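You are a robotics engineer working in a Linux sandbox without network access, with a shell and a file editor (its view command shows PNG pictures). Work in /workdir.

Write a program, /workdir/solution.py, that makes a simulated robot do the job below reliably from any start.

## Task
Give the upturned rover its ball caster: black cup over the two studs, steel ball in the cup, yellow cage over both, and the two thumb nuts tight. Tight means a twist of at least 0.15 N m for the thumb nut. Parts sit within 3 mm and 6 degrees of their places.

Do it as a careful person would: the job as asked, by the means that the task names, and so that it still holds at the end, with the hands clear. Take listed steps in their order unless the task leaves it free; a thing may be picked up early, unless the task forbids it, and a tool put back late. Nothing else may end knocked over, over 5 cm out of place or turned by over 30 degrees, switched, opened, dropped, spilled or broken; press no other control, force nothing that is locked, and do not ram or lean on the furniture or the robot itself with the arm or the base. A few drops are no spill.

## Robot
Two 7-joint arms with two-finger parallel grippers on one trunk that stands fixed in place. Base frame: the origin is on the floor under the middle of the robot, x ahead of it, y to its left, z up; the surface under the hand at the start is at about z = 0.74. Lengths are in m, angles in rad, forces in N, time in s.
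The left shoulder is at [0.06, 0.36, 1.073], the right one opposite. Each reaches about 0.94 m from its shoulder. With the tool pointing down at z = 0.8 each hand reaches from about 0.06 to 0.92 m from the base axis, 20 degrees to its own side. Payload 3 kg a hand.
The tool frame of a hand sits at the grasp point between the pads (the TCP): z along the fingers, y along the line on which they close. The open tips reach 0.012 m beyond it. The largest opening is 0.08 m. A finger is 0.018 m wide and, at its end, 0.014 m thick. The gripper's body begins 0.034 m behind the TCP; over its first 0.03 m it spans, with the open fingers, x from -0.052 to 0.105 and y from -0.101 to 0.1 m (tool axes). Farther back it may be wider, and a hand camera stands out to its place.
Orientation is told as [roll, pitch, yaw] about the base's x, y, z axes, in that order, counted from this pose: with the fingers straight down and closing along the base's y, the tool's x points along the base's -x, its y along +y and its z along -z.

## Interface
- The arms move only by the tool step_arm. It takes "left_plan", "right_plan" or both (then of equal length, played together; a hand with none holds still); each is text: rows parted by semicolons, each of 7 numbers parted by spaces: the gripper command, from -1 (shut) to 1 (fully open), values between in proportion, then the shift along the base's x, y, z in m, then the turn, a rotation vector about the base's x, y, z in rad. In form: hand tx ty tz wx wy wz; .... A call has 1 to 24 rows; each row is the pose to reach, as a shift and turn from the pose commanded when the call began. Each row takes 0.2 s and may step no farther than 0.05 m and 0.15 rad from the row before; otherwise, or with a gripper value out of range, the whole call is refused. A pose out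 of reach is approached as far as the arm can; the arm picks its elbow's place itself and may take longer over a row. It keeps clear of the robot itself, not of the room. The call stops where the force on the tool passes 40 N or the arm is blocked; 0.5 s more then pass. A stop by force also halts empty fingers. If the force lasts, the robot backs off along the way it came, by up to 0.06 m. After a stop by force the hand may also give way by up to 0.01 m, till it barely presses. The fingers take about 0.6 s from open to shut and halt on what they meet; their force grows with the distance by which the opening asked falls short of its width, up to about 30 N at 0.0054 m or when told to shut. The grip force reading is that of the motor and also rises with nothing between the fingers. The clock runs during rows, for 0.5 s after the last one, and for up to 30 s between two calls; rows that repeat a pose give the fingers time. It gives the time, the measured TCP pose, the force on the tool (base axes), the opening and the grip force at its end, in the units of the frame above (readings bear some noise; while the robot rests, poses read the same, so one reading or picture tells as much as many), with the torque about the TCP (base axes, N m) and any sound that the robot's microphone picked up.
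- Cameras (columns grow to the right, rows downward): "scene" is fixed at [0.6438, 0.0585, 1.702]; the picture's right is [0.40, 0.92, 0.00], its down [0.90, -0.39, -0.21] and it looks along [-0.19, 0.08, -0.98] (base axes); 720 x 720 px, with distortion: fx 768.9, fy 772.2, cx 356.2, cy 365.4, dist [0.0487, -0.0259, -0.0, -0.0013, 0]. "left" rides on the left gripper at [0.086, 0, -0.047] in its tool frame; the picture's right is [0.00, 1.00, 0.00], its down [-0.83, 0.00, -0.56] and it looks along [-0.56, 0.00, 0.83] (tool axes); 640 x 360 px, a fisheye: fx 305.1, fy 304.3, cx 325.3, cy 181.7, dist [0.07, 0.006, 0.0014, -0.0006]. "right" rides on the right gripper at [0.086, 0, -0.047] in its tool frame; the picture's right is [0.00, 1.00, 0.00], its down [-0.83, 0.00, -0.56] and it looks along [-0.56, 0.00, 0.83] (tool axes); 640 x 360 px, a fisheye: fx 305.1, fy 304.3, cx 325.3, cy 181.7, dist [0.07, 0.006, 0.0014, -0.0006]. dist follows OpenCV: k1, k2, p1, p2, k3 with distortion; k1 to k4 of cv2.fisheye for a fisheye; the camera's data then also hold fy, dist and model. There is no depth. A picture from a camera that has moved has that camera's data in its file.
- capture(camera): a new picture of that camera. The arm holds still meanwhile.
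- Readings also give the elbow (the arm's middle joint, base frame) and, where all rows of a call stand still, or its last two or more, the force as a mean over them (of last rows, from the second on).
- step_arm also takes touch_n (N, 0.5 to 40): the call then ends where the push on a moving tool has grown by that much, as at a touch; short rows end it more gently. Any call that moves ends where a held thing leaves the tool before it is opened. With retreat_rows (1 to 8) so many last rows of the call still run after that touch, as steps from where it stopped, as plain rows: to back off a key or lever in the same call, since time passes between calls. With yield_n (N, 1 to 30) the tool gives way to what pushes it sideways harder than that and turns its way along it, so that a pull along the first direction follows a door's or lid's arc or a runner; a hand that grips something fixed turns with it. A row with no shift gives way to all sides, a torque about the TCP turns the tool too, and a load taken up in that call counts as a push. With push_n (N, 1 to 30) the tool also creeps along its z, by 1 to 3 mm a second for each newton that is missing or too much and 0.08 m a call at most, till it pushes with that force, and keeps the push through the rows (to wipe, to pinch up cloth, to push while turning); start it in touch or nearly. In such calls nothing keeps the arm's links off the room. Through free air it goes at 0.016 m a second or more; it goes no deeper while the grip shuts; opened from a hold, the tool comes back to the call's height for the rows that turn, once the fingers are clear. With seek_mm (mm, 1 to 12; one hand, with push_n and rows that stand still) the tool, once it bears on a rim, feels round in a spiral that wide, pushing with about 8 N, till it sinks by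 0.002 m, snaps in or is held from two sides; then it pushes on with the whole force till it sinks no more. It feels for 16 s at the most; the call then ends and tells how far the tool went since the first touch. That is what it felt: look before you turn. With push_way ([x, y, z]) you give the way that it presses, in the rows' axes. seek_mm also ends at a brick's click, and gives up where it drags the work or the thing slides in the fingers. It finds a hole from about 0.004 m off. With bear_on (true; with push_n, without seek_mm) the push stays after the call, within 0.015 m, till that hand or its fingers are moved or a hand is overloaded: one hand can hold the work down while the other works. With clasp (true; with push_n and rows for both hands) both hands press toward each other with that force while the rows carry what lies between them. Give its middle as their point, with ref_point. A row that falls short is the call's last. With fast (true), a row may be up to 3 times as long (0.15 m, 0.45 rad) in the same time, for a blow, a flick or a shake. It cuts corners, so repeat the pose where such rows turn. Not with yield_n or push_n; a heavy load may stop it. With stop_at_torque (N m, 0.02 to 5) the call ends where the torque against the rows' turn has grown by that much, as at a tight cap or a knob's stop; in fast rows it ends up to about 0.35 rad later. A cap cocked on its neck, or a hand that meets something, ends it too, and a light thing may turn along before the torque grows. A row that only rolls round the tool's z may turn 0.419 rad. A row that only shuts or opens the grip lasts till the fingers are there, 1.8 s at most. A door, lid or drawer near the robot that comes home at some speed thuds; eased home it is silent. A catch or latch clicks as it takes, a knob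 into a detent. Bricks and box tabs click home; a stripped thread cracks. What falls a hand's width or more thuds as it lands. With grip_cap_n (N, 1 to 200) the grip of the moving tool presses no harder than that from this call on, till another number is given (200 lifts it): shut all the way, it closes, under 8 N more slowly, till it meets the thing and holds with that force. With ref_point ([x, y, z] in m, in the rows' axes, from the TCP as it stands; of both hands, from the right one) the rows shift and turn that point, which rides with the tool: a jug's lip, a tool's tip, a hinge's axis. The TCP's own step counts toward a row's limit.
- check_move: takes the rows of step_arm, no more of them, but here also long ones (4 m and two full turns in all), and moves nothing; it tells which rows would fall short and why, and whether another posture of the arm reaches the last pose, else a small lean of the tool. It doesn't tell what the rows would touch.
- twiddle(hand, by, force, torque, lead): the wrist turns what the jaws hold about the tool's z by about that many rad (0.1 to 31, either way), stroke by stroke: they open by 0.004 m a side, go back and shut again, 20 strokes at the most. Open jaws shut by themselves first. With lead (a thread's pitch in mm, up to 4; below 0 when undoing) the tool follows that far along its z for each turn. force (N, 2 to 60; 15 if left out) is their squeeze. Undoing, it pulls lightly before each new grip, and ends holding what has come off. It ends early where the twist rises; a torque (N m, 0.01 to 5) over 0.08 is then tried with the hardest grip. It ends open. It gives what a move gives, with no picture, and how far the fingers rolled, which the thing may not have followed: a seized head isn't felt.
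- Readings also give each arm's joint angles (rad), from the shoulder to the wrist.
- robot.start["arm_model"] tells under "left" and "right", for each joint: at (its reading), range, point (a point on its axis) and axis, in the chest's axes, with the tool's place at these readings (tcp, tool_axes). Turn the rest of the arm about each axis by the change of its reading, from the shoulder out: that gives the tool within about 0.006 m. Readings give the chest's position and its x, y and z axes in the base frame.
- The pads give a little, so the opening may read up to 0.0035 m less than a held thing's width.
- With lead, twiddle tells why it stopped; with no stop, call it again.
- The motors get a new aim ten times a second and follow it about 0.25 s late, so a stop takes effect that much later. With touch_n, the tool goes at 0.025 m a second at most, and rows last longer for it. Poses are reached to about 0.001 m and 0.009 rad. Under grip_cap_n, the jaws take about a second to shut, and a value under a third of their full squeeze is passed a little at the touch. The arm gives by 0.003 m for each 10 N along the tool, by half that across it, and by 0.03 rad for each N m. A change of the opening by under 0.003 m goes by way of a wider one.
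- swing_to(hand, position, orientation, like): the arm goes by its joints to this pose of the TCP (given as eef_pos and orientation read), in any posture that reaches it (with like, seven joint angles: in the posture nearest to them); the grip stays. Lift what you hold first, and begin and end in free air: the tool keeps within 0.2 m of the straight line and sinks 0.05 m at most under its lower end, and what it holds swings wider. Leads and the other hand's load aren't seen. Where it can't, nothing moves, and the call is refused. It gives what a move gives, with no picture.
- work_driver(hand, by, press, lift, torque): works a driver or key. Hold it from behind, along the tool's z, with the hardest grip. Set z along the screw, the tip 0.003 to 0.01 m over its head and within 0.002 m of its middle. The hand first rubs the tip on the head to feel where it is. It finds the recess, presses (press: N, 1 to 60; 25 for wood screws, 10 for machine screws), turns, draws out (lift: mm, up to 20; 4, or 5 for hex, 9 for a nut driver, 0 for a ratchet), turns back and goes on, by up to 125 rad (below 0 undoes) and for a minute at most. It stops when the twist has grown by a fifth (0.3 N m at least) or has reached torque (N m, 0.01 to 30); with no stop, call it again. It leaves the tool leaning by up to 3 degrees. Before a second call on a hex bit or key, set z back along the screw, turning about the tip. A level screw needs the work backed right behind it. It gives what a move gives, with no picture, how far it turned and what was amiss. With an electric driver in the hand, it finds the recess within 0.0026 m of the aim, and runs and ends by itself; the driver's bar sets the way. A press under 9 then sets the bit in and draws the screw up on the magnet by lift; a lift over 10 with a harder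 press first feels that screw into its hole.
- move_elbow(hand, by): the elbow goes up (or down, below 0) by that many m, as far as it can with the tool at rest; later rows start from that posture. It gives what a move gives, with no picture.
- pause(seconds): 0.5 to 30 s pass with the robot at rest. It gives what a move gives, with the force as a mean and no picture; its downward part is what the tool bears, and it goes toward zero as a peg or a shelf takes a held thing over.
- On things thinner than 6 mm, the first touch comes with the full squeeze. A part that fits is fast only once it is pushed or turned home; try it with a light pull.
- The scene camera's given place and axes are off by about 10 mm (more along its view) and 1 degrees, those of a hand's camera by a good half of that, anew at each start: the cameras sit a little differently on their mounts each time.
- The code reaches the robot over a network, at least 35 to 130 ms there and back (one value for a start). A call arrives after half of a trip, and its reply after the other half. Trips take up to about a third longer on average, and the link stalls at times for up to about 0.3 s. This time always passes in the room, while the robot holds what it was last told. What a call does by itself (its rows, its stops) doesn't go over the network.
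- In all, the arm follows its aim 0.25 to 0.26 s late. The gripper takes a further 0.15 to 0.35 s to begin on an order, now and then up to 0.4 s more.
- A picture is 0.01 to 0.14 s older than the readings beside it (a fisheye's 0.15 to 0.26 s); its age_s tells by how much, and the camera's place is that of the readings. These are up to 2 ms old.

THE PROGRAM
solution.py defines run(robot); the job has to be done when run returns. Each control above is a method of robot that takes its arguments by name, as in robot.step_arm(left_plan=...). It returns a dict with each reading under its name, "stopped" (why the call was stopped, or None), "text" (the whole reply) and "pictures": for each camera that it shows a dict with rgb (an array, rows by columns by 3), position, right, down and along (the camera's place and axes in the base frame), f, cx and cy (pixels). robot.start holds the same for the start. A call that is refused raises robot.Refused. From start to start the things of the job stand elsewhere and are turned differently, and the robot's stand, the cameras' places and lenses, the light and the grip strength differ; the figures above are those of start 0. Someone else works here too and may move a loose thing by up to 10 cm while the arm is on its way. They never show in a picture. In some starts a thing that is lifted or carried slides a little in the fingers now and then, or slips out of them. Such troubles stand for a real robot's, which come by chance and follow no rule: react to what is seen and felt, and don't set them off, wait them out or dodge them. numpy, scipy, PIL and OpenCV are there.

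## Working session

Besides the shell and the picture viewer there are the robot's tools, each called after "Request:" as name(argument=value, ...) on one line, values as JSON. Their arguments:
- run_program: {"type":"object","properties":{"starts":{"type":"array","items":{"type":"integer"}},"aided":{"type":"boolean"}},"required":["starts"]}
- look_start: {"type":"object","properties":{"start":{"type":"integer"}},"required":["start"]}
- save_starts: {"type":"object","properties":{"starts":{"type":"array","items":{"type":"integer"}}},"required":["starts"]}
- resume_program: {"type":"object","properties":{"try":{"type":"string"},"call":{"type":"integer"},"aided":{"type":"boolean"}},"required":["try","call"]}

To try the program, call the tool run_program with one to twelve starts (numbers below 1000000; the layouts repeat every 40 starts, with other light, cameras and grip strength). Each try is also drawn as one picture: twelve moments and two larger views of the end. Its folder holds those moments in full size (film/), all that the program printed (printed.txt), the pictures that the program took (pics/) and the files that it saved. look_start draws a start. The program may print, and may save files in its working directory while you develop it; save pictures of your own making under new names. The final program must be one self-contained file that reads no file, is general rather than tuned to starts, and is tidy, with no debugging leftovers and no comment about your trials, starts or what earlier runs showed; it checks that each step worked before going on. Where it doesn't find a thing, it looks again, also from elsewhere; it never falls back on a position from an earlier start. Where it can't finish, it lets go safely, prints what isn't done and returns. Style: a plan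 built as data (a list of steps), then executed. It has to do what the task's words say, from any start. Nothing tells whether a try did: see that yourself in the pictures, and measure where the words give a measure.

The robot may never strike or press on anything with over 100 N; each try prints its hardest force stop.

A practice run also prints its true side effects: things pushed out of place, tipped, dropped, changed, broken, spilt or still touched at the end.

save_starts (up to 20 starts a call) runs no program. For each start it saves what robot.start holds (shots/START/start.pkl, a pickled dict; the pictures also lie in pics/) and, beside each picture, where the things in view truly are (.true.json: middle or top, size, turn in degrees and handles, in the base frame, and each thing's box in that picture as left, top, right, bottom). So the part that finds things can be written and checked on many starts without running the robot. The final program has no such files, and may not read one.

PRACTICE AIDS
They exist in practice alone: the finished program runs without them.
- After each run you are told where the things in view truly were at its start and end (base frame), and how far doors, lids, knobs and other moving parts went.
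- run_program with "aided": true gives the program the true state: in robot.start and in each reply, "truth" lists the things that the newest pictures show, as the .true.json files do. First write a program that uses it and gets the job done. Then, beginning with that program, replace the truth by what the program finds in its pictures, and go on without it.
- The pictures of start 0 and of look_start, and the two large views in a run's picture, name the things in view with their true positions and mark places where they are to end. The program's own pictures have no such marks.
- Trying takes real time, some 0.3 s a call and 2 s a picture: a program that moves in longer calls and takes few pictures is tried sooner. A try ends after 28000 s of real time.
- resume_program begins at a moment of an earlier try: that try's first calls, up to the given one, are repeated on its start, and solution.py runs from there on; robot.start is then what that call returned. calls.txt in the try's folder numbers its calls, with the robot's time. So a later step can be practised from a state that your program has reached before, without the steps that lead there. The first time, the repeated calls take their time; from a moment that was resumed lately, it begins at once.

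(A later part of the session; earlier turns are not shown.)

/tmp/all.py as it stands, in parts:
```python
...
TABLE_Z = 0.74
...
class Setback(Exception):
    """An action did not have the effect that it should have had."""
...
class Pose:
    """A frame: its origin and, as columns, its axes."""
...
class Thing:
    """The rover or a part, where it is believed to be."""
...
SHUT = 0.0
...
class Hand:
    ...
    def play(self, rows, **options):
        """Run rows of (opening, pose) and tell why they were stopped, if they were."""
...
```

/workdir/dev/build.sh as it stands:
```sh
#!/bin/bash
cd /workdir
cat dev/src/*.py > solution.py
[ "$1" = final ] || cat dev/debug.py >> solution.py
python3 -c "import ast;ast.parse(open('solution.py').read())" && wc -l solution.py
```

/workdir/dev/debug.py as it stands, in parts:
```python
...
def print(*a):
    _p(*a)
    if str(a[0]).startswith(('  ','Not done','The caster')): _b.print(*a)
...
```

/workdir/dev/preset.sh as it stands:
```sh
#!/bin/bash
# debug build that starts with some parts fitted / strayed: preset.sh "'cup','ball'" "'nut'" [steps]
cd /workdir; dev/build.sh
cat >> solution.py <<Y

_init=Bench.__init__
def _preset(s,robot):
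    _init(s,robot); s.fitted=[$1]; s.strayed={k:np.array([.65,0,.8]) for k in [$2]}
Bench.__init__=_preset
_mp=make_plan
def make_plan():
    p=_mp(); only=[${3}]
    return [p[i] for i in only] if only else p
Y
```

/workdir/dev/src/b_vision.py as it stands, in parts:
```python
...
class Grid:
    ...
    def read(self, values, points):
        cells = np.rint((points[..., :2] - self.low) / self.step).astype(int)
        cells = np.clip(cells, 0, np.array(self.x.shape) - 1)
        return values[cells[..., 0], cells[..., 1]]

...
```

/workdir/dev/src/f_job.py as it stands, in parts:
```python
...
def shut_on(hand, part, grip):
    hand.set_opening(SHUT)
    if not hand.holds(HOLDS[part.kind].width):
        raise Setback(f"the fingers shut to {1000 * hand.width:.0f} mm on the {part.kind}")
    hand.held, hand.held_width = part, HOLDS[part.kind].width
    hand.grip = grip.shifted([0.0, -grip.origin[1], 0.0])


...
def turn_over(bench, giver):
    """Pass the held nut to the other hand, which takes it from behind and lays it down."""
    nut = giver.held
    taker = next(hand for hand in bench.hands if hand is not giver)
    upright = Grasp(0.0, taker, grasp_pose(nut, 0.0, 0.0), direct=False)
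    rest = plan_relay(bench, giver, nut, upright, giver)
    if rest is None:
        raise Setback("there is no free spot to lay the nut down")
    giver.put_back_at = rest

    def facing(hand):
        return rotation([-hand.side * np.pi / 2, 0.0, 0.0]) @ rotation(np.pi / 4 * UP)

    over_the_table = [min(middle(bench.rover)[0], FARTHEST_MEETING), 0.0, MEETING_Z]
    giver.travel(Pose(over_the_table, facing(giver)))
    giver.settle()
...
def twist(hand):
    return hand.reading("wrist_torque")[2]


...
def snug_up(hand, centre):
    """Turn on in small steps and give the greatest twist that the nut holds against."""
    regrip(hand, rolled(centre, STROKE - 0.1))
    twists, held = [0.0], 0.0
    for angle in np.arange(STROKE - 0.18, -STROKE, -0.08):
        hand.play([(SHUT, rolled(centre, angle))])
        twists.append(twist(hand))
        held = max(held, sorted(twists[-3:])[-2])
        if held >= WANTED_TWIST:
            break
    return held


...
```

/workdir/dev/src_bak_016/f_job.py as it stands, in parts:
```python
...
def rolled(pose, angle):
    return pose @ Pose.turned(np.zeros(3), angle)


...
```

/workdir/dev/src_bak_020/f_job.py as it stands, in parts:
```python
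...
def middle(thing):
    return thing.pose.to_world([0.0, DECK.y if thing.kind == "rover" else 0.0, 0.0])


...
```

```bash
cd /workdir/runs/056_start1049; cat log.txt | cut -c1-260 | tail -30; grep step_arm calls_log.txt | tail -50 | sed -E 's/ J=\[[^]]*\] E=\[[^]]*\]//' | cut -c1-330
```

```text
== #0 t=0
find the rover and the parts
      fit calibrate/recognise rover ['417r'] sup 0.80 at [ 0.7866 -0.1992  0.786 ] yaw 0.784 sl 0.010 moved [-1.7  2.3 -4. ]
      fit calibrate/recognise rover ['422r'] sup 0.80 at [ 0.7886 -0.2032  0.7868] yaw 0.783 sl 0.002 moved [-0.7  2.5 -3.2]
      fit calibrate/recognise rover ['427r'] sup 0.82 at [ 0.7872 -0.1982  0.7856] yaw 0.786 sl 0.025 moved [-1.4  1.7 -4.4]
      fit calibrate/recognise rover ['431r'] sup 0.77 at [ 0.7808 -0.2014  0.7844] yaw 0.784 sl 0.022 moved [-0.   2.  -5.6]
      fit calibrate/recognise rover ['435r'] sup 0.79 at [ 0.7867 -0.1999  0.7852] yaw 0.786 sl 0.014 moved [-4.9 -1.9 -4.8]
      fit take_up/calibrate rover ['417r', '422r', '427r', '431r', '435r'] sup 0.66 at [ 0.7842 -0.2055  0.79  ] yaw 0.772 sl 0.000 moved [-2.5 -5.5  0. ] mount [-0.002   0.0001 -0.0049  0.0052 -0.0116  0.007 ]
      fit recognise/recognise rover ['439r'] sup 0.84 at [ 0.7844 -0.2056  0.79  ] yaw 0.772 sl 0.000 moved [-3.   0.9  0. ]
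== #21 t=439.2
tighten the first nut
      fit trim_rover/rover_in rover ['442r'] sup 0.77 at [ 0.7851 -0.2061  0.79  ] yaw 0.775 sl 0.000 moved [ 0.7 -0.5 -0. ]
     #87 t=587.0 ['stopped in row 3 (right hand): the torque grew by the amount asked; the commanded pose is now the measured one']
     #108 t=610.3 ["stopped in row 9 (right hand): the force on the tool changed by as much as was asked; the commanded pose now lies on the row's line, as far along as the tool got"]
  the first nut holds against 0.26 N m, 0.0 mm above the cage
== #109 t=611.5
let go
== #111 t=613.8
leave the rover where it stood
== #111 t=613.8
take the hands away
The caster is fitted and both nuts are tight.
end 112 617.8
#61 t=518.9 step_arm {'stop_at_torque': 0.15} right rows=5 p=[0.7494, -0.2436, 0.8178] o=[0.004, 0.0, -0.026] F=[-1.5, -2.9, 1.3] T=[-0.01, 0.0, 0.02] w=0.0253 []
#62 t=522.3 step_arm {} right rows=8 p=[0.7485, -0.2427, 0.8164] o=[-0.002, 0.0, 1.581] F=[-1.7, 0.2, 0.2] T=[-0.01, 0.03, 0.02] w=0.0249 []
#63 t=524.1 step_arm {'stop_at_torque': 0.15} right rows=5 p=[0.7486, -0.2435, 0.8164] o=[0.0, -0.002, -0.026] F=[2.3, -2.2, 0.0] T=[0.03, -0.09, -0.02] w=0.0246 []
#64 t=527.5 step_arm {} right rows=8 p=[0.7483, -0.2427, 0.8168] o=[0.002, -0.002, 1.579] F=[-1.6, -0.1, -0.6] T=[-0.02, 0.0, 0.02] w=0.0257 []
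#65 t=529.2 step_arm {'stop_at_torque': 0.15} right rows=5 p=[0.749, -0.2434, 0.8166] o=[0.003, -0.005, -0.026] F=[2.6, -1.2, 0.8] T=[0.0, 0.01, 0.0] w=0.0257 []
#66 t=532.7 step_arm {} right rows=8 p=[0.7486, -0.2421, 0.8166] o=[0.005, -0.005, 1.579] F=[-0.1, 0.7, 0.1] T=[0.03, 0.0, 0.02] w=0.0247 []
#67 t=535.1 step_arm {'stop_at_torque': 0.15} right rows=5 p=[0.749, -0.2438, 0.8162] o=[0.002, -0.002, -0.023] F=[1.0, -2.2, -2.1] T=[-0.05, 0.01, -0.02] w=0.0245 []
#68 t=538.3 step_arm {} right rows=8 p=[0.7479, -0.2427, 0.8184] o=[0.002, -0.002, 1.574] F=[-1.7, -1.1, 0.3] T=[0.02, -0.05, 0.02] w=0.0253 []
#69 t=540.0 step_arm {'stop_at_torque': 0.15} right rows=5 p=[0.7491, -0.2438, 0.8179] o=[0.0, -0.003, -0.028] F=[-1.2, -2.7, 1.1] T=[0.01, 0.0, -0.02] w=0.0253 []
#70 t=543.3 step_arm {} right rows=8 p=[0.7485, -0.2427, 0.8174] o=[0.002, 0.002, 1.574] F=[-2.9, 0.0, 1.1] T=[0.03, -0.04, 0.01] w=0.0243 []
#71 t=545.0 step_arm {'stop_at_torque': 0.15} right rows=5 p=[0.7495, -0.2437, 0.8171] o=[0.002, -0.001, -0.03] F=[-2.3, -3.8, -0.3] T=[0.03, -0.04, -0.01] w=0.0243 []
#72 t=548.5 step_arm {} right rows=8 p=[0.7487, -0.2422, 0.8177] o=[0.003, -0.003, 1.578] F=[-1.9, -0.2, -0.4] T=[0.03, 0.04, 0.01] w=0.0254 []
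#73 t=550.1 step_arm {'stop_at_torque': 0.15} right rows=5 p=[0.7492, -0.2441, 0.8175] o=[0.002, -0.007, -0.035] F=[3.1, -3.2, 0.1] T=[0.02, -0.11, 0.0] w=0.0254 []
#74 t=553.7 step_arm {} right rows=8 p=[0.7486, -0.2411, 0.8185] o=[0.002, -0.004, 1.572] F=[-2.5, -0.9, 0.6] T=[-0.01, 0.05, 0.02] w=0.0248 []
#75 t=555.5 step_arm {'stop_at_torque': 0.15} right rows=5 p=[0.7496, -0.2445, 0.8183] o=[0.002, -0.006, -0.03] F=[0.4, -1.4, 0.4] T=[-0.01, -0.13, -0.01] w=0.0243 []
#76 t=558.7 step_arm {} right rows=8 p=[0.7481, -0.2425, 0.8169] o=[0.005, 0.002, 1.579] F=[-3.2, -1.0, 1.1] T=[0.0, 0.04, -0.02] w=0.0254 []
#77 t=560.4 step_arm {'stop_at_torque': 0.15} right rows=5 p=[0.749, -0.2447, 0.8167] o=[0.002, -0.005, -0.028] F=[-1.0, -2.6, 0.4] T=[0.05, 0.01, 0.01] w=0.0254 []
#78 t=563.8 step_arm {} right rows=8 p=[0.7475, -0.2431, 0.8185] o=[0.002, 0.0, 1.581] F=[-1.5, -0.2, 0.2] T=[0.0, 0.0, 0.02] w=0.0247 []
#79 t=565.5 step_arm {'stop_at_torque': 0.15} right rows=5 p=[0.7485, -0.2447, 0.8178] o=[0.002, -0.003, -0.028] F=[-4.7, -3.5, 3.2] T=[0.03, 0.06, 0.03] w=0.0244 []
#80 t=569.1 step_arm {} right rows=8 p=[0.7482, -0.2424, 0.8177] o=[0.006, -0.002, 1.58] F=[-3.1, 0.0, 0.4] T=[0.01, 0.03, -0.03] w=0.0255 []
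#81 t=570.8 step_arm {'stop_at_torque': 0.15} right rows=5 p=[0.7499, -0.2448, 0.8173] o=[0.002, -0.004, -0.031] F=[1.9, -5.4, -0.8] T=[-0.05, 0.06, -0.02] w=0.0255 []
#82 t=574.8 step_arm {} right rows=8 p=[0.748, -0.2417, 0.8181] o=[0.005, 0.002, 1.579] F=[-2.9, -0.1, 0.1] T=[-0.02, 0.0, -0.05] w=0.0246 []
#83 t=576.5 step_arm {'stop_at_torque': 0.15} right rows=5 p=[0.7495, -0.245, 0.8176] o=[0.004, -0.005, -0.028] F=[1.3, -4.2, -0.4] T=[0.05, -0.01, -0.02] w=0.0244 []
#84 t=580.1 step_arm {} right rows=8 p=[0.7487, -0.2416, 0.8175] o=[0.003, 0.004, 1.579] F=[-2.5, -0.8, 0.9] T=[0.01, 0.01, -0.01] w=0.0253 []
#85 t=581.8 step_arm {'stop_at_torque': 0.15} right rows=5 p=[0.7494, -0.2452, 0.817] o=[0.001, -0.008, -0.026] F=[1.2, -4.6, 0.5] T=[0.06, -0.05, -0.02] w=0.0253 []
#86 t=585.8 step_arm {} right rows=8 p=[0.748, -0.2422, 0.8179] o=[0.002, 0.002, 1.575] F=[-3.0, -0.4, 0.9] T=[-0.03, 0.06, -0.02] w=0.0246 []
#87 t=587.0 step_arm {'stop_at_torque': 0.15} right rows=5 p=[0.7491, -0.2412, 0.8179] o=[0.002, -0.002, 1.194] F=[-2.5, 3.0, 0.6] T=[-0.07, -0.01, -0.03] w=0.0249 ['stopped in row 3 (right hand): the torque grew by the amount asked; the commanded pose is now the measured one']
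#88 t=589.6 step_arm {} right rows=4 p=[0.7489, -0.2438, 0.8166] o=[0.002, 0.002, 1.473] F=[-1.9, -1.2, 1.9] T=[-0.01, -0.11, 0.1] w=0.0251 []
#89 t=590.5 step_arm {} right rows=1 p=[0.749, -0.2428, 0.8166] o=[0.002, 0.004, 1.397] F=[1.1, -1.8, -0.2] T=[-0.02, 0.1, 0.13] w=0.0252 []
#90 t=591.3 step_arm {} right rows=1 p=[0.7494, -0.2423, 0.8166] o=[0.0, 0.002, 1.321] F=[1.8, 1.6, 0.0] T=[0.02, 0.08, 0.09] w=0.0252 []
#91 t=592.2 step_arm {} right rows=1 p=[0.7492, -0.2436, 0.8166] o=[0.0, 0.0, 1.236] F=[0.4, 1.7, 0.8] T=[0.02, -0.1, 0.02] w=0.0255 []
#92 t=593.0 step_arm {} right rows=1 p=[0.7492, -0.244, 0.8167] o=[0.001, -0.002, 1.157] F=[-0.2, -1.2, 0.2] T=[-0.01, 0.04, -0.02] w=0.025 []
#93 t=594.0 step_arm {} right rows=1 p=[0.7492, -0.2441, 0.8166] o=[0.0, -0.002, 1.073] F=[-2.4, -1.5, 1.1] T=[0.08, 0.16, 0.04] w=0.0245 []
#94 t=594.8 step_arm {} right rows=1 p=[0.748, -0.2439, 0.8168] o=[0.002, -0.002, 1.004] F=[-0.9, -0.6, -0.1] T=[-0.06, -0.09, 0.25] w=0.0243 []
#95 t=595.7 step_arm {} right rows=1 p=[0.7482, -0.2436, 0.8169] o=[0.002, 0.005, 0.92] F=[-0.7, 0.5, 0.9] T=[-0.02, 0.03, 0.16] w=0.025 []
#96 t=597.2 step_arm {} right rows=1 p=[0.7485, -0.2437, 0.817] o=[0.0, 0.004, 0.84] F=[0.3, -1.5, 2.5] T=[0.03, 0.05, 0.04] w=0.0249 []
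#97 t=598.1 step_arm {} right rows=1 p=[0.7488, -0.2442, 0.8165] o=[0.0, 0.002, 0.76] F=[2.4, -0.5, 1.7] T=[-0.01, -0.06, 0.16] w=0.0254 []
#98 t=599.0 step_arm {} right rows=1 p=[0.7487, -0.2446, 0.8164] o=[-0.002, 0.001, 0.679] F=[0.8, -0.3, 1.9] T=[0.0, 0.02, 0.14] w=0.0256 []
#99 t=599.8 step_arm {} right rows=1 p=[0.7486, -0.2449, 0.8166] o=[-0.002, -0.002, 0.595] F=[1.6, -1.9, 2.1] T=[-0.11, -0.05, 0.03] w=0.0253 []
#100 t=600.6 step_arm {} right rows=1 p=[0.7486, -0.2451, 0.8165] o=[-0.004, -0.002, 0.517] F=[2.8, -2.3, 1.0] T=[-0.05, -0.04, 0.08] w=0.0252 []
#101 t=601.5 step_arm {} right rows=1 p=[0.7484, -0.2454, 0.8164] o=[0.0, 0.002, 0.431] F=[3.4, -1.6, 1.2] T=[0.13, 0.05, -0.03] w=0.0244 []
#102 t=602.3 step_arm {} right rows=1 p=[0.748, -0.2456, 0.8164] o=[-0.002, 0.001, 0.367] F=[3.5, -2.3, 0.7] T=[0.02, -0.02, 0.32] w=0.0245 []
#103 t=603.2 step_arm {} right rows=1 p=[0.7486, -0.2455, 0.8164] o=[-0.003, 0.003, 0.281] F=[2.5, -2.7, 0.3] T=[-0.05, 0.0, 0.26] w=0.0251 []
#104 t=604.2 step_arm {} right rows=1 p=[0.7479, -0.2441, 0.8165] o=[-0.004, 0.004, 0.271] F=[-0.2, 0.4, -1.0] T=[0.03, -0.01, 0.01] w=0.0318 []
#105 t=605.6 step_arm {} right rows=4 p=[0.7484, -0.244, 0.8157] o=[-0.003, 0.002, 0.775] F=[0.9, -0.6, 0.4] T=[0.0, 0.01, -0.02] w=0.0318 []
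#106 t=606.6 step_arm {} right rows=1 p=[0.747, -0.2438, 0.8375] o=[-0.004, 0.001, 0.773] F=[-0.1, 0.1, 0.4] T=[0.0, -0.01, 0.0] w=0.0318 []
#107 t=607.9 step_arm {} right rows=1 p=[0.7471, -0.2438, 0.8375] o=[-0.004, 0.001, 0.773] F=[0.1, -0.7, -0.2] T=[0.0, 0.02, 0.03] w=0.0121 []
#108 t=610.3 step_arm {'touch_n': 3.0} right rows=10 p=[0.7475, -0.2429, 0.8272] o=[-0.004, 0.001, 0.773] F=[0.2, -0.3, 0.7] T=[-0.04, 0.01, -0.02] w=0.0121 ["stopped in row 9 (right hand): the force on the tool changed by as much as was asked; the commanded pose now lies on the row's line, as far along as the tool got"]
#109 t=611.5 step_arm {} right rows=2 p=[0.7484, -0.2434, 0.8813] o=[-0.004, 0.001, 0.771] F=[-0.6, 0.6, -0.1] T=[0.01, -0.02, -0.03] w=0.0121 []
#112 t=617.8 step_arm {} right rows=13 p=[0.3763, -0.4209, 1.0806] o=[0.002, 0.003, 0.007] F=[0.1, -0.6, -0.9] T=[0.03, 0.05, -0.01] w=0.0121 []
```

```bash
cd /workdir; diff dev/src_bak_055/f_job.py dev/src/f_job.py; cat > solution.py <<'E'
def run(robot):
    print(robot.start["stopped"]); print(robot.start["text"][:1500])
E
```

```text
393a394
>     giver.put_back_at = rest
652c653
<     """Turn the nut stroke by stroke until it resists."""
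---
>     """Turn the nut stroke by stroke, and tell whether it has come to resist."""
657,658c658,659
<             return
<     raise Setback("the nut turns without getting tight")
---
>             return True
>     return False
700a702,710
> def lift_off(bench, hand, name, centre):
>     """Take a nut off its stud again, if it comes with a light pull."""
>     regrip(hand, centre)
>     grip = Pose((NUT_SEAT - NUT_GRASP) * UP)
>     shut_on(hand, Thing("nut", hand.pose @ grip), grip)
>     hand.rise()
>     bench.fitted.remove(name)
> 
> 
716c726,729
<         run_down(hand, centre)
---
>         if not run_down(hand, centre):
>             lift_off(bench, hand, name, centre)
>             turn_over(bench, hand)
>             raise Setback(f"the {name} has not taken the thread and is turned over")
```

Request:
resume_program(try="055_start1049", call=323)

```text
start 1049: the program ran to its end; ended at 563 s after 0 calls; force stops 0; side effects: none; picture: runs/057_start1049/film.png
truly, at the start (base frame, m): upturned rover middle [0.745, -0.165, 0.787], turned 45.0 degrees; caster cup middle [0.774, 0.16, 0.757], turned 99.0 degrees; steel ball middle [0.695, 0.004, 0.753], turned -171.0 degrees; caster cage middle [0.698, 0.2, 0.763], turned -90.0 degrees; thumb nut middle [0.874, 0.146, 0.746], turned -75.0 degrees; thumb nut middle [0.614, 0.097, 0.746], turned 71.0 degrees; caster parts board middle [0.74, 0.16, 0.745], turned -90.0 degrees; eject button middle [0.891, 0.471, 1.014], slid to -0.0 (shut 0.0, open 0.002)
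truly, at the end (base frame, m): upturned rover middle [0.737, -0.176, 0.787], turned 37.0 degrees; caster cup middle [0.771, -0.221, 0.802], turned -143.0 degrees; steel ball middle [0.771, -0.221, 0.822], turned -134.0 degrees; caster cage middle [0.771, -0.221, 0.814], turned -143.0 degrees; thumb nut middle [0.874, 0.146, 0.746], turned -75.0 degrees; thumb nut middle [0.729, -0.252, 0.808], turned 90.0 degrees; model wheel middle [0.944, -0.2, 0.755], turned -58.0 degrees; nine-hole beam middle [0.91, -0.36, 0.745], turned -28.0 degrees; wheels tray middle [0.97, -0.2, 0.76], turned -90.0 degrees; model wheel middle [0.996, -0.26, 0.755], turned -62.0 degrees; model wheel middle [0.996, -0.14, 0.755], turned -52.0 degrees; thirty-six-tooth gear middle [0.93, -0.039, 0.747], turned -78.0 degrees; thirty-six-tooth gear middle [0.94, -0.44, 0.743], turned -90.0 degrees; twenty-four-tooth gear middle [0.93, 0.02, 0.747], turned -50.0 degrees; gears tray middle [0.96, 0.02, 0.76], turned -90.0 degrees; forty-tooth gear middle [0.99, 0.02, 0.747], turned -95.0 degrees
truly, parts that move: eject button slides from 0 (shut) to 2 (open) mm: -0 at the start, -0 to -0 on the way, -0 at the end
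stopped in row 1 (right hand): the held thing left the tool; the commanded pose is now the measured one
t: 563.0
left_eef_pos: [0.3792, 0.4205, 1.08]
left_orientation: [0.0, -0.004, 0.002]
left_force: [0.9, -0.4, 0.0]
left_wrist_torque: [0.03, 0.0, 0.01]
left_grip_width: 0.0466
left_gripper_force: 0.0
left_joint angles: [-0.269, -0.731, 0.073, 2.709, 0.054, 1.159, -0.234]
left_elbow: [-0.0795, 0.315, 1.3632]
right_eef_pos: [0.7474, -0.2406, 0.8172]
right_orientation: [0.002, 0.0, 0.447]
right_force: [-0.1, 0.2, -0.4]
right_wrist_torque: [0.0, 0.01, -0.02]
right_grip_width: 0.0001
right_gripper_force: 15.6
right_joint angles: [-0.185, 0.841, 0.431, 1.566, -0.433, 0.831, -0.033]
right_elbow: [0.3445, -0.3788, 1.2287]
right joints allow a turn about the tool's z of: [2.793, -3.84]
chest position: [-0.0001, -0.0001, 1.0731]
chest axes: [[1.0, 0.0, 0.0], [0.0, 1.0, 0.0], [0.0, 0.0, 1.0]]
stopped in row 1 (right hand): the held thing left the tool; the commanded pose is now the measured one
```

```bash
cd /workdir; python3 - <<'E'
p='dev/src/f_job.py'
s=open(p).read()
a='''        hand.play([(SHUT, rolled(centre, angle))])
        twists.append(twist(hand))
'''
b='''        stopped = hand.play([(SHUT, rolled(centre, angle))])
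        if stopped:
            raise Setback(f"the hand lost its hold of the nut ({stopped})")
        twists.append(twist(hand))
'''
if a in s:
    s=s.replace(a,b); open(p,'w').write(s)
E
diff dev/src_bak_055/f_job.py dev/src/f_job.py; dev/preset.sh "'cup','ball','cage','first nut','second nut'" "'nut'" "0,7"
```

```text
393a394
>     giver.put_back_at = rest
652c653
<     """Turn the nut stroke by stroke until it resists."""
---
>     """Turn the nut stroke by stroke, and tell whether it has come to resist."""
657,658c658,659
<             return
<     raise Setback("the nut turns without getting tight")
---
>             return True
>     return False
666c667,669
<         hand.play([(SHUT, rolled(centre, angle))])
---
>         stopped = hand.play([(SHUT, rolled(centre, angle))])
>         if stopped:
>             raise Setback(f"the hand lost its hold of the nut ({stopped})")
700a704,712
> def lift_off(bench, hand, name, centre):
>     """Take a nut off its stud again, if it comes with a light pull."""
>     regrip(hand, centre)
>     grip = Pose((NUT_SEAT - NUT_GRASP) * UP)
>     shut_on(hand, Thing("nut", hand.pose @ grip), grip)
>     hand.rise()
>     bench.fitted.remove(name)
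> 
> 
716c728,731
<         run_down(hand, centre)
---
>         if not run_down(hand, centre):
>             lift_off(bench, hand, name, centre)
>             turn_over(bench, hand)
>             raise Setback(f"the {name} has not taken the thread and is turned over")
2230 solution.py
```

Request:
resume_program(try="055_start1054", call=466)

```text
start 1054: the program ran to its end; ended at 1007 s after 151 calls; force stops 0; side effects: caster nut1 is still touched; picture: runs/058_start1054/film.png
truly, at the start (base frame, m): upturned rover middle [0.793, -0.176, 0.787], turned 4.0 degrees; caster cup middle [0.838, 0.25, 0.757], turned -90.0 degrees; steel ball middle [0.736, -0.019, 0.753], turned -38.0 degrees; caster cage middle [0.757, 0.241, 0.763], turned -90.0 degrees; thumb nut middle [0.854, -0.047, 0.746], turned 48.0 degrees; thumb nut middle [0.668, 0.041, 0.746], turned 36.0 degrees; caster parts board middle [0.79, 0.21, 0.745], turned -90.0 degrees; forty-tooth gear middle [0.98, 0.129, 0.747], turned -126.0 degrees; twenty-four-tooth gear middle [0.98, 0.07, 0.747], turned -50.0 degrees
truly, at the end (base frame, m): upturned rover middle [0.77, -0.249, 0.787], turned 4.0 degrees; caster cup middle [0.775, -0.305, 0.802], turned 5.0 degrees; steel ball middle [0.775, -0.305, 0.822], turned 128.0 degrees; caster cage middle [0.775, -0.306, 0.814], turned 5.0 degrees; thumb nut middle [0.722, -0.309, 0.808], turned -123.0 degrees; thumb nut middle [0.379, -0.418, 1.07], turned 6.0 degrees
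truly, parts that move: generator crank turns from 0 (shut) to 360 (open) degrees: -0 at the start, -0 to -0 on the way, -0 at the end; top drawer slides from 0 (shut) to 380 (open) mm: 0 at the start, 0 to 0 on the way, 0 at the end; eject button slides from 0 (shut) to 2 (open) mm: -0 at the start, -0 to -0 on the way, -0 at the end; main mouse second button slides from 0 (shut) to 1 (open) mm: -0 at the start, -0 to -0 on the way, -0 at the end; main mouse main button slides from 0 (shut) to 1 (open) mm: -0 at the start, -0 to -0 on the way, -0 at the end; generator pinion turns from 0 (shut) to 360 (open) degrees: 0 at the start, 0 to 0 on the way, 0 at the end
  there is no free spot to lay the nut down
  'NoneType' object has no attribute 'origin'
  'NoneType' object has no attribute 'origin'
  'NoneType' object has no attribute 'origin'
  'NoneType' object has no attribute 'origin'
  'NoneType' object has no attribute 'origin'
  'NoneType' object has no attribute 'origin'
  'NoneType' object has no attribute 'origin'
  'NoneType' object has no attribute 'origin'
  'NoneType' object has no attribute 'origin'
  'NoneType' object has no attribute 'origin'
  'NoneType' object has no attribute 'origin'
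  'NoneType' object has no attribute 'origin'
  'NoneType' object has no attribute 'origin'
  'NoneType' object has no attribute 'origin'
  'NoneType' object has no attribute 'origin'
  'NoneType' object has no attribute 'origin'
  'NoneType' object has no attribute 'origin'
  'NoneType' object has no attribute 'origin'
  'NoneType' object has no attribute 'origin'
Not done: tighten the second nut; let go
```

```bash
cd /workdir/runs/058_start1054; cat log.txt | cut -c1-220 | grep -v NoneType | tail -40; grep step_arm calls_log.txt | sed -E 's/ J=\[[^]]*\] E=\[[^]]*\]//' | cut -c1-170 | awk 'NR>8 && (NR<22 || NR>78)' | head -50; cd /workdir; sed -n 27,121p dev/src/e_choose.py
```

```text
== #0 t=0
find the rover and the parts
      fit calibrate/recognise rover ['752r'] sup 0.87 at [ 0.7723 -0.3023  0.7819] yaw 0.078 sl 0.011 moved [ 1.3  2.1 -8.1]
      fit calibrate/recognise rover ['757r'] sup 0.81 at [ 0.7758 -0.3012  0.7798] yaw 0.080 sl 0.019 moved [  2.3   2.5 -10.2]
      fit calibrate/recognise rover ['761r'] sup 0.83 at [ 0.774  -0.3012  0.7821] yaw 0.077 sl 0.014 moved [ 1.1  1.6 -7.9]
      fit calibrate/recognise rover ['766r'] sup 0.75 at [ 0.7709 -0.3055  0.783 ] yaw 0.077 sl 0.012 moved [ 0.5  2.9 -7. ]
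      fit calibrate/recognise rover ['770r'] sup 0.81 at [ 0.7743 -0.3023  0.7797] yaw 0.080 sl 0.023 moved [ -0.8   1.1 -10.3]
      fit take_up/calibrate rover ['752r', '757r', '761r', '766r', '770r'] sup 0.73 at [ 0.7743 -0.3047  0.79  ] yaw 0.075 sl 0.000 moved [-0.  -2.4 -0. ] mount [-0.0041  0.0036 -0.0077 -0.0048  0.0036  0.0053]
      fit recognise/recognise rover ['773r'] sup 0.75 at [ 0.7742 -0.3047  0.79  ] yaw 0.075 sl 0.000 moved [-1.   1.3  0. ]
== #21 t=773.5
tighten the second nut
      fit trim_rover/rover_in rover ['776r'] sup 0.87 at [ 0.7746 -0.3049  0.79  ] yaw 0.074 sl 0.000 moved [ 0.4 -0.3 -0. ]
    set down at None
  there is no free spot to lay the nut down
== #130 t=982.6
let go
== #150 t=1003.6
leave the rover where it stood
== #150 t=1003.6
take the hands away
Not done: tighten the second nut; let go
end 151 1006.5
#25 t=778.8 step_arm {'touch_n': 4.0} right rows=8 p=[0.8272, -0.3014, 0.8404] o=[0.003, 0.0, 0.074] F=[0.5, 0.4, -0.3] T=[0.0, 0.01, -0.01] w=0.0314 []
#27 t=780.6 step_arm {} right rows=1 p=[0.8272, -0.3014, 0.8407] o=[0.003, 0.0, 0.074] F=[0.4, 0.9, -0.2] T=[0.0, -0.05, -0.03] w=0.0314 []
#29 t=782.4 step_arm {} right rows=1 p=[0.8273, -0.3007, 0.842] o=[-0.005, -0.004, 0.074] F=[0.0, 0.5, 0.1] T=[-0.01, 0.0, 0.0] w=0.0314 []
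#31 t=784.2 step_arm {} right rows=1 p=[0.826, -0.3011, 0.842] o=[-0.005, -0.004, 0.074] F=[0.8, 0.1, 0.6] T=[0.02, -0.02, 0.0] w=0.0314 []
#33 t=787.0 step_arm {'touch_n': 4.0} right rows=6 p=[0.8271, -0.3011, 0.8167] o=[0.003, 0.0, 0.073] F=[0.3, 1.0, -0.1] T=[0.01, 0.01, 0.0] w=0.0314 []
#35 t=788.8 step_arm {} right rows=1 p=[0.8263, -0.3013, 0.8166] o=[0.003, 0.0, 0.072] F=[-1.3, 0.2, 0.4] T=[-0.04, 0.01, 0.01] w=0.0314 []
#37 t=790.8 step_arm {} right rows=1 p=[0.8262, -0.3011, 0.8164] o=[0.003, 0.002, 0.073] F=[0.0, -0.5, -0.2] T=[-0.02, -0.01, 0.0] w=0.0241 []
#38 t=793.6 step_arm {} right rows=6 p=[0.8259, -0.3009, 0.8166] o=[0.0, 0.005, 0.873] F=[-0.1, -0.7, 1.1] T=[-0.06, -0.01, 0.03] w=0.0249 []
#39 t=795.1 step_arm {'stop_at_torque': 0.15} right rows=5 p=[0.8257, -0.3011, 0.8166] o=[-0.002, 0.002, -0.728] F=[0.3, -0.2, 1.0] T=[0.0, -0.04, -0.02] w=0.0249 []
#40 t=798.1 step_arm {} right rows=8 p=[0.8261, -0.3016, 0.8167] o=[0.002, 0.003, 0.874] F=[0.1, 0.2, -0.1] T=[0.0, 0.0, 0.01] w=0.0247 []
#41 t=799.6 step_arm {'stop_at_torque': 0.15} right rows=5 p=[0.8259, -0.3008, 0.8165] o=[-0.003, 0.007, -0.728] F=[1.3, 0.0, 0.9] T=[-0.1, -0.04, 0.0] w=0.0246 []
#42 t=803.0 step_arm {} right rows=8 p=[0.8259, -0.3001, 0.8162] o=[-0.002, 0.003, 0.873] F=[1.0, -0.4, -0.1] T=[-0.03, -0.01, -0.01] w=0.0249 []
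#43 t=804.6 step_arm {'stop_at_torque': 0.15} right rows=5 p=[0.8262, -0.3017, 0.816] o=[-0.005, 0.007, -0.726] F=[1.7, -2.5, 0.0] T=[-0.04, -0.05, 0.0] w=0.0252 []
#101 t=945.3 step_arm {'stop_at_torque': 0.15} right rows=5 p=[0.8261, -0.3013, 0.8171] o=[0.002, 0.007, -0.725] F=[0.0, 0.3, 0.2] T=[-0.01, 0.01, 0.01] w=0.0239 []
#102 t=948.6 step_arm {} right rows=8 p=[0.8262, -0.3017, 0.8165] o=[-0.002, 0.005, 0.876] F=[-0.1, 0.2, -0.3] T=[-0.03, 0.02, 0.05] w=0.0254 []
#103 t=950.2 step_arm {'stop_at_torque': 0.15} right rows=5 p=[0.8262, -0.3016, 0.8166] o=[0.0, 0.005, -0.731] F=[-1.1, 0.7, 0.3] T=[0.0, -0.02, 0.01] w=0.0254 []
#104 t=953.4 step_arm {} right rows=8 p=[0.8262, -0.3012, 0.8173] o=[0.002, 0.005, 0.878] F=[-0.3, 0.2, -0.3] T=[0.01, -0.01, 0.0] w=0.0243 []
#105 t=954.9 step_arm {'stop_at_torque': 0.15} right rows=5 p=[0.8259, -0.301, 0.8172] o=[-0.002, 0.005, -0.728] F=[-0.5, 0.7, 1.5] T=[-0.03, -0.02, -0.01] w=0.0241 []
#106 t=957.9 step_arm {} right rows=6 p=[0.826, -0.3012, 0.8175] o=[-0.005, 0.005, 0.071] F=[0.2, 0.0, -0.2] T=[0.0, -0.01, -0.01] w=0.025 []
#107 t=958.6 step_arm {} right rows=1 p=[0.826, -0.3012, 0.8175] o=[-0.005, 0.005, 0.071] F=[-0.5, 0.6, 0.1] T=[0.01, 0.03, 0.0] w=0.025 []
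#108 t=959.5 step_arm {} right rows=1 p=[0.8256, -0.3014, 0.8287] o=[-0.005, 0.005, 0.071] F=[0.4, 0.5, -0.6] T=[-0.01, -0.01, -0.02] w=0.025 []
#109 t=960.5 step_arm {} right rows=2 p=[0.8268, -0.3012, 0.8796] o=[-0.005, 0.007, 0.072] F=[0.2, 0.2, -1.0] T=[0.02, 0.02, 0.0] w=0.025 []
#110 t=962.4 step_arm {} right rows=6 p=[0.7402, -0.309, 1.0367] o=[0.0, 0.203, 0.077] F=[-0.5, 0.3, -0.2] T=[-0.02, -0.03, 0.02] w=0.0244 []
#151 t=1006.5 step_arm {} right rows=11 p=[0.3796, -0.4183, 1.0794] o=[0.002, 0.0, 0.002] F=[-0.1, -1.4, -0.3] T=[-0.06, -0.03, -0.01] w=0.0245 []
class Surroundings:
    """What a hand has to keep clear of while it holds a part on the table."""

    def __init__(self, part, things, ground, span):
        self.ground, self.span = ground, span
        self.others = [thing for thing in things if thing is not part]
        fingers = finger_solids(HOLDS[part.kind].width + FINGER_PLAY)
        self.points = np.concatenate([PALM_POINTS, *(solid_points(one, 0.005) for one in fingers)])
        sole = fingers[0]._replace(half_x=0.011, half_y=0.010, top=fingers[0].bottom)
        self.tips = np.array([solid_points(sole, 0.002) * (1, side, 1) for side in (-1, 1)])

    def gap(self, pose, things):
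        """How far the hand keeps from these things, up to its margin."""
        points = pose.to_world(self.points)
        return min([HAND_MARGIN] + [thing.distance(points, with_space_below=True).min()
                                    for thing in things
                                    if flat_distance(thing.position, pose.origin) < 0.33])

    def crowding(self, pose):
        palm, gap = pose.to_world(PALM_POINTS), self.gap(pose, self.others)
        tips = self.ground.under(pose.to_world(self.tips)).mean(axis=1).max()
        palm_in_clutter = self.ground.under(palm - 0.003 * UP).sum()
        too_low = max(0.0, TABLE_Z + 0.025 - palm[:, 2].min())
        astray = max(0.0, self.span[0] - palm[:, 1].min(), palm[:, 1].max() - self.span[1])
        return (1000 * (HAND_MARGIN - gap) + 22 * tips + 1.2 * np.sqrt(palm_in_clutter)
                + 150 * too_low + 100 * astray)


def awkwardness(hand, pose):
    spare = hand.spare_reach(pose.origin, pose.axes[:, 2])
    return 80 * max(0.0, 0.025 - spare) + 0.15 * abs(wrap(pose.yaw - hand.outward(pose.origin)))


def resemblance(pose, failed):
    """The cost of holding the hand as it was held when it met something."""
    return sum(3.0 * ramp(abs(pose.axes[:, 1] @ other.axes[:, 1]), 0.7, 1.0)
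               + 3.0 * ramp(pose.axes[:, 0] @ other.axes[:, 0], 0.7, 1.0) for other in failed)


def best_grasp(part, hands, placers, surroundings, failed=(), relay_cost=RELAY_COST, leans=LEANS):
    """The cheapest way to pick the part up; it is direct if that hold can also fit the part."""
    grasps = []
    for lean in leans:
        for turn in YAWS:
            pose = grasp_pose(part, turn, lean)
            able = [hand for hand in hands if hand.reaches(pose)]
            if not able:
                continue
            cost = surroundings.crowding(pose) + 2.5 * abs(lean) + resemblance(pose, failed)
            if part.kind in PLATES:
                cost += 3.0 * min(abs(np.sin(turn)), 0.6)
            for hand in able:
                direct = hand in placers and (lean == 0.0 or part.kind == "ball")
                relays = 0 if direct else 1 if hand in placers else 1.1
                grasps.append(Grasp(cost + awkwardness(hand, pose) + relay_cost * relays,
                                    hand, pose, direct))
    return min(grasps, key=lambda grasp: grasp.cost, default=None)


def best_righting_grasp(plate, hands, surroundings, failed):
    """A grasp of the boss of a plate on its edge that leaves the hand room to roll it over."""
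    boss = plate.pose.to_world((HOLDS[plate.kind].height + 0.002) * UP)
    poses = [Pose.turned(boss, bearing(plate.pose.axes[:, 2]) + turn, lean) @ Pose(0.006 * UP)
             for turn, lean in ((np.pi, -RIGHTING_ROLL / 3), (0.0, 2 * RIGHTING_ROLL / 3))]
    grasps = [Grasp(surroundings.crowding(pose) + resemblance(pose, failed)
                    + awkwardness(hand, pose), hand, pose, False)
              for pose in poses for hand in hands if hand.reaches(pose)]
    return min(grasps, key=lambda grasp: grasp.cost, default=None)


def free_places(part, receiver, surroundings):
    """Some bare spots that bring the part within the receiving hand's reach, or nearer to it."""
    ground = surroundings.ground
    points = ground.grid.points(TABLE_Z + BOARD_HEIGHT / 2)[::4, ::4].reshape(-1, 3)
    spine = np.linspace(-0.05, 0.05, 5) if part.kind in PLATES else np.zeros(1)
    gap = np.min([other.distance(points, with_space_below=True)
                  for other in surroundings.others if other.kind in ("rover", "cage")], axis=0)
    spare = receiver.spare_reach(points + 0.015 * UP)
    cost = (400 * np.maximum(0.0, 0.02 - spare) + 40 * np.maximum(0.0, 0.08 - gap)
            + 60 * np.maximum(0.0, 0.06 - ground.grid.read(ground.inland, points))
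            + 3 * np.linalg.norm(points - part.position, axis=1))
    cost[spare < min(LEAST_SPARE_REACH, receiver.spare_reach(part.position) + 0.03)] = np.inf
    places = [(DECK_COST, Pose(middle(other), other.pose.axes)) for other in surroundings.others
              if other.kind == "rover" and part.kind != "ball"]
    for yaw in YAWS[:12:2] if part.kind in PLATES else [0.0]:
        room = ground.grid.read(ground.room, points[:, None] + spine[:, None] * heading(yaw)).min(1)
        costs = np.where(room > 0.027, cost + 150 * np.maximum(0.0, 0.04 - room), np.inf)
        for _ in range(8 if part.kind in PLATES else 30):
            best = costs.argmin()
            if np.isfinite(costs[best]):
                places.append((costs[best], Pose.turned(points[best], yaw)))
                costs[np.linalg.norm(points - points[best], axis=1) < 0.025] = np.inf
    return sorted(places, key=lambda place: place[0])
```

View /workdir/runs/058_start1054/film.png

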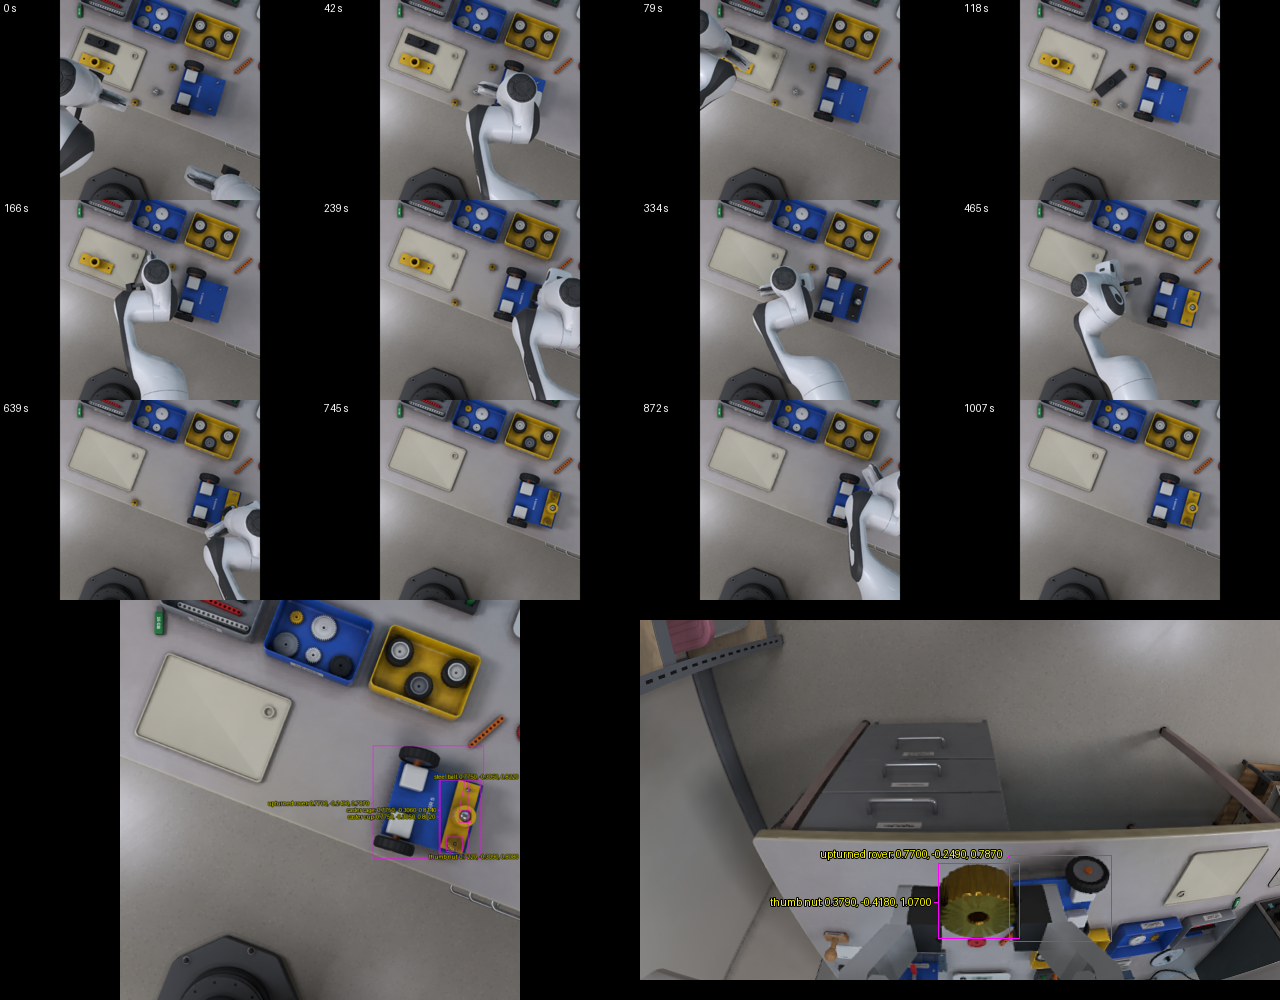

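```bash
cd /workdir; grep -n "^class Ground" -A75 dev/src/c_find.py | cut -c1-130
```

```text
325:class Ground:
326-    """What one view tells about the table between the known things.
327-
328-    The table reaches at least to the things and to the spots where parts were picked up.
329-    The spot of a part that is about to be lifted counts as bare.
330-    """
331-
332-    LOW_CLUTTER, BULKY_CLUTTER = 0.012, 0.043
333-
334-    def __init__(self, view, centre, things, spots, lifted=None):
335-        self.grid = grid = Grid.around(centre, 0.36, 0.002)
336-        shade, in_picture = shades(view, grid, TABLE_Z + BOARD_HEIGHT)
337-        shown, vacated, taken = in_picture.copy(), False, np.zeros_like(in_picture)
338-        for thing in things:
339-            rest = view.without(thing.pose, SOLIDS[thing.kind])
340-            hidden = in_picture & ~rest.from_above(grid, TABLE_Z + BOARD_HEIGHT)[1]
341-            shown &= ~hidden
342-            if thing is lifted:
343-                vacated = cv2.dilate(np.uint8(hidden), grid.disc(0.006)) > 0
344-            else:
345-                taken |= thing.distance(grid.points(TABLE_Z), with_space_below=True) < 0.01
346-        roughness = contrast(shade, grid)
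347-        odd = (np.ptp(shade, axis=-1) > 0.5) | (shade.max(axis=-1) < -0.75)
348-        rough = np.uint8(shown & ((roughness > 0.07) | odd) | ~in_picture)
349-        bulky = cv2.morphologyEx(rough, cv2.MORPH_CLOSE, grid.disc(0.012))
350-        bulky = cv2.morphologyEx(bulky, cv2.MORPH_OPEN, grid.disc(0.02))
351-        self.heights = TABLE_Z + np.maximum(self.LOW_CLUTTER * rough, self.BULKY_CLUTTER * bulky)
352-        self.certainty = np.maximum(ramp(sharpness(view, grid), 0.0, 0.08) ** 2, odd | (bulky > 0))
353-        self.inland = table_edge(roughness, shown, grid, [*spots, *map(middle, things)])
354-        bare = (shown & (rough == 0) | vacated) & (bulky == 0) & (self.inland > 0)
355-        self.room = cv2.distanceTransform(np.uint8(bare & ~taken), cv2.DIST_L2, 5) * grid.step
356-
357-    def under(self, points):
358-        """How likely points are to be inside something rather than in a soft shadow or in air."""
359-        inside = points[..., 2] < self.grid.read(self.heights, points)
360-        return inside * np.maximum(0.1, self.grid.read(self.certainty, points))
361-
362-
```

```bash
cd /workdir; python3 - <<'E'
p='dev/src/f_job.py'
s=open(p).read()
def rep(a,b):
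    global s
    assert s.count(a)==1,a
    s=s.replace(a,b)
rep('''    giver.put_back_at = rest
''','')
rep('''    """Pass the held nut to the other hand, which takes it from behind and lays it down."""
    nut = giver.held
''','''    """Pass the held nut to the other hand, which takes it from behind and lays it down.

    The spot for it is sought in the strip of table that both hands reach.
    """
    nut = giver.held
    nut.pose = Pose([middle(bench.rover)[0], 0.0, TABLE_Z])
''')
rep('''    shut_on(hand, Thing("nut", hand.pose @ grip), grip)
''','''    shut_on(hand, Thing("nut", hand.pose @ grip), grip)
    hand.put_back_at = hand.pose
''')
open(p,'w').write(s)
E
dev/preset.sh "'cup','ball','cage','first nut','second nut'" "'nut'" "0,7"
```

```text
2234 solution.py
```

Request:
resume_program(try="055_start1054", call=466)

```text
start 1054: the program ran to its end; ended at 1226 s after 246 calls; force stops 0; side effects: none; picture: runs/059_start1054/film.png
truly, at the start (base frame, m): upturned rover middle [0.793, -0.176, 0.787], turned 4.0 degrees; caster cup middle [0.838, 0.25, 0.757], turned -90.0 degrees; steel ball middle [0.736, -0.019, 0.753], turned -38.0 degrees; caster cage middle [0.757, 0.241, 0.763], turned -90.0 degrees; thumb nut middle [0.854, -0.047, 0.746], turned 48.0 degrees; thumb nut middle [0.668, 0.041, 0.746], turned 36.0 degrees; caster parts board middle [0.79, 0.21, 0.745], turned -90.0 degrees; forty-tooth gear middle [0.98, 0.129, 0.747], turned -126.0 degrees; twenty-four-tooth gear middle [0.98, 0.07, 0.747], turned -50.0 degrees
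truly, at the end (base frame, m): upturned rover middle [0.77, -0.251, 0.787], turned 4.0 degrees; caster cup middle [0.775, -0.306, 0.802], turned 4.0 degrees; steel ball middle [0.775, -0.306, 0.822], turned 127.0 degrees; caster cage middle [0.775, -0.307, 0.814], turned 4.0 degrees; thumb nut middle [0.722, -0.31, 0.808], turned -124.0 degrees; thumb nut middle [0.826, -0.303, 0.808], turned -94.0 degrees
truly, parts that move: generator crank turns from 0 (shut) to 360 (open) degrees: -0 at the start, -0 to -0 on the way, -0 at the end; top drawer slides from 0 (shut) to 380 (open) mm: 0 at the start, 0 to 0 on the way, 0 at the end; generator pinion turns from 0 (shut) to 360 (open) degrees: 0 at the start, 0 to 0 on the way, 0 at the end
  the second nut has not taken the thread and is turned over
  the second nut holds against 0.26 N m, 0.0 mm above the cage
The caster is fitted and both nuts are tight.
```

```bash
cd /workdir; dev/build.sh final; awk 'length>100' solution.py | wc -l; grep -n "dev wrapper\|_preset\|open(\|truth\|pickle" solution.py; cp solution.py dev/final_060.py; cp -r dev/src dev/src_bak_060; md5sum solution.py; diff dev/final_055.py solution.py
```

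```text
2138 solution.py
0
c49d3307c917066632390b7cb7ba8918  solution.py
1703c1703,1706
<     """Pass the held nut to the other hand, which takes it from behind and lays it down."""
---
>     """Pass the held nut to the other hand, which takes it from behind and lays it down.
> 
>     The spot for it is sought in the strip of table that both hands reach.
>     """
1704a1708
>     nut.pose = Pose([middle(bench.rover)[0], 0.0, TABLE_Z])
1968c1972
<     """Turn the nut stroke by stroke until it resists."""
---
>     """Turn the nut stroke by stroke, and tell whether it has come to resist."""
1973,1974c1977,1978
<             return
<     raise Setback("the nut turns without getting tight")
---
>             return True
>     return False
1982c1986,1988
<         hand.play([(SHUT, rolled(centre, angle))])
---
>         stopped = hand.play([(SHUT, rolled(centre, angle))])
>         if stopped:
>             raise Setback(f"the hand lost its hold of the nut ({stopped})")
2016a2023,2032
> def lift_off(bench, hand, name, centre):
>     """Take a nut off its stud again, if it comes with a light pull."""
>     regrip(hand, centre)
>     grip = Pose((NUT_SEAT - NUT_GRASP) * UP)
>     shut_on(hand, Thing("nut", hand.pose @ grip), grip)
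>     hand.put_back_at = hand.pose
>     hand.rise()
>     bench.fitted.remove(name)
> 
> 
2032c2048,2051
<         run_down(hand, centre)
---
>         if not run_down(hand, centre):
>             lift_off(bench, hand, name, centre)
>             turn_over(bench, hand)
>             raise Setback(f"the {name} has not taken the thread and is turned over")
```

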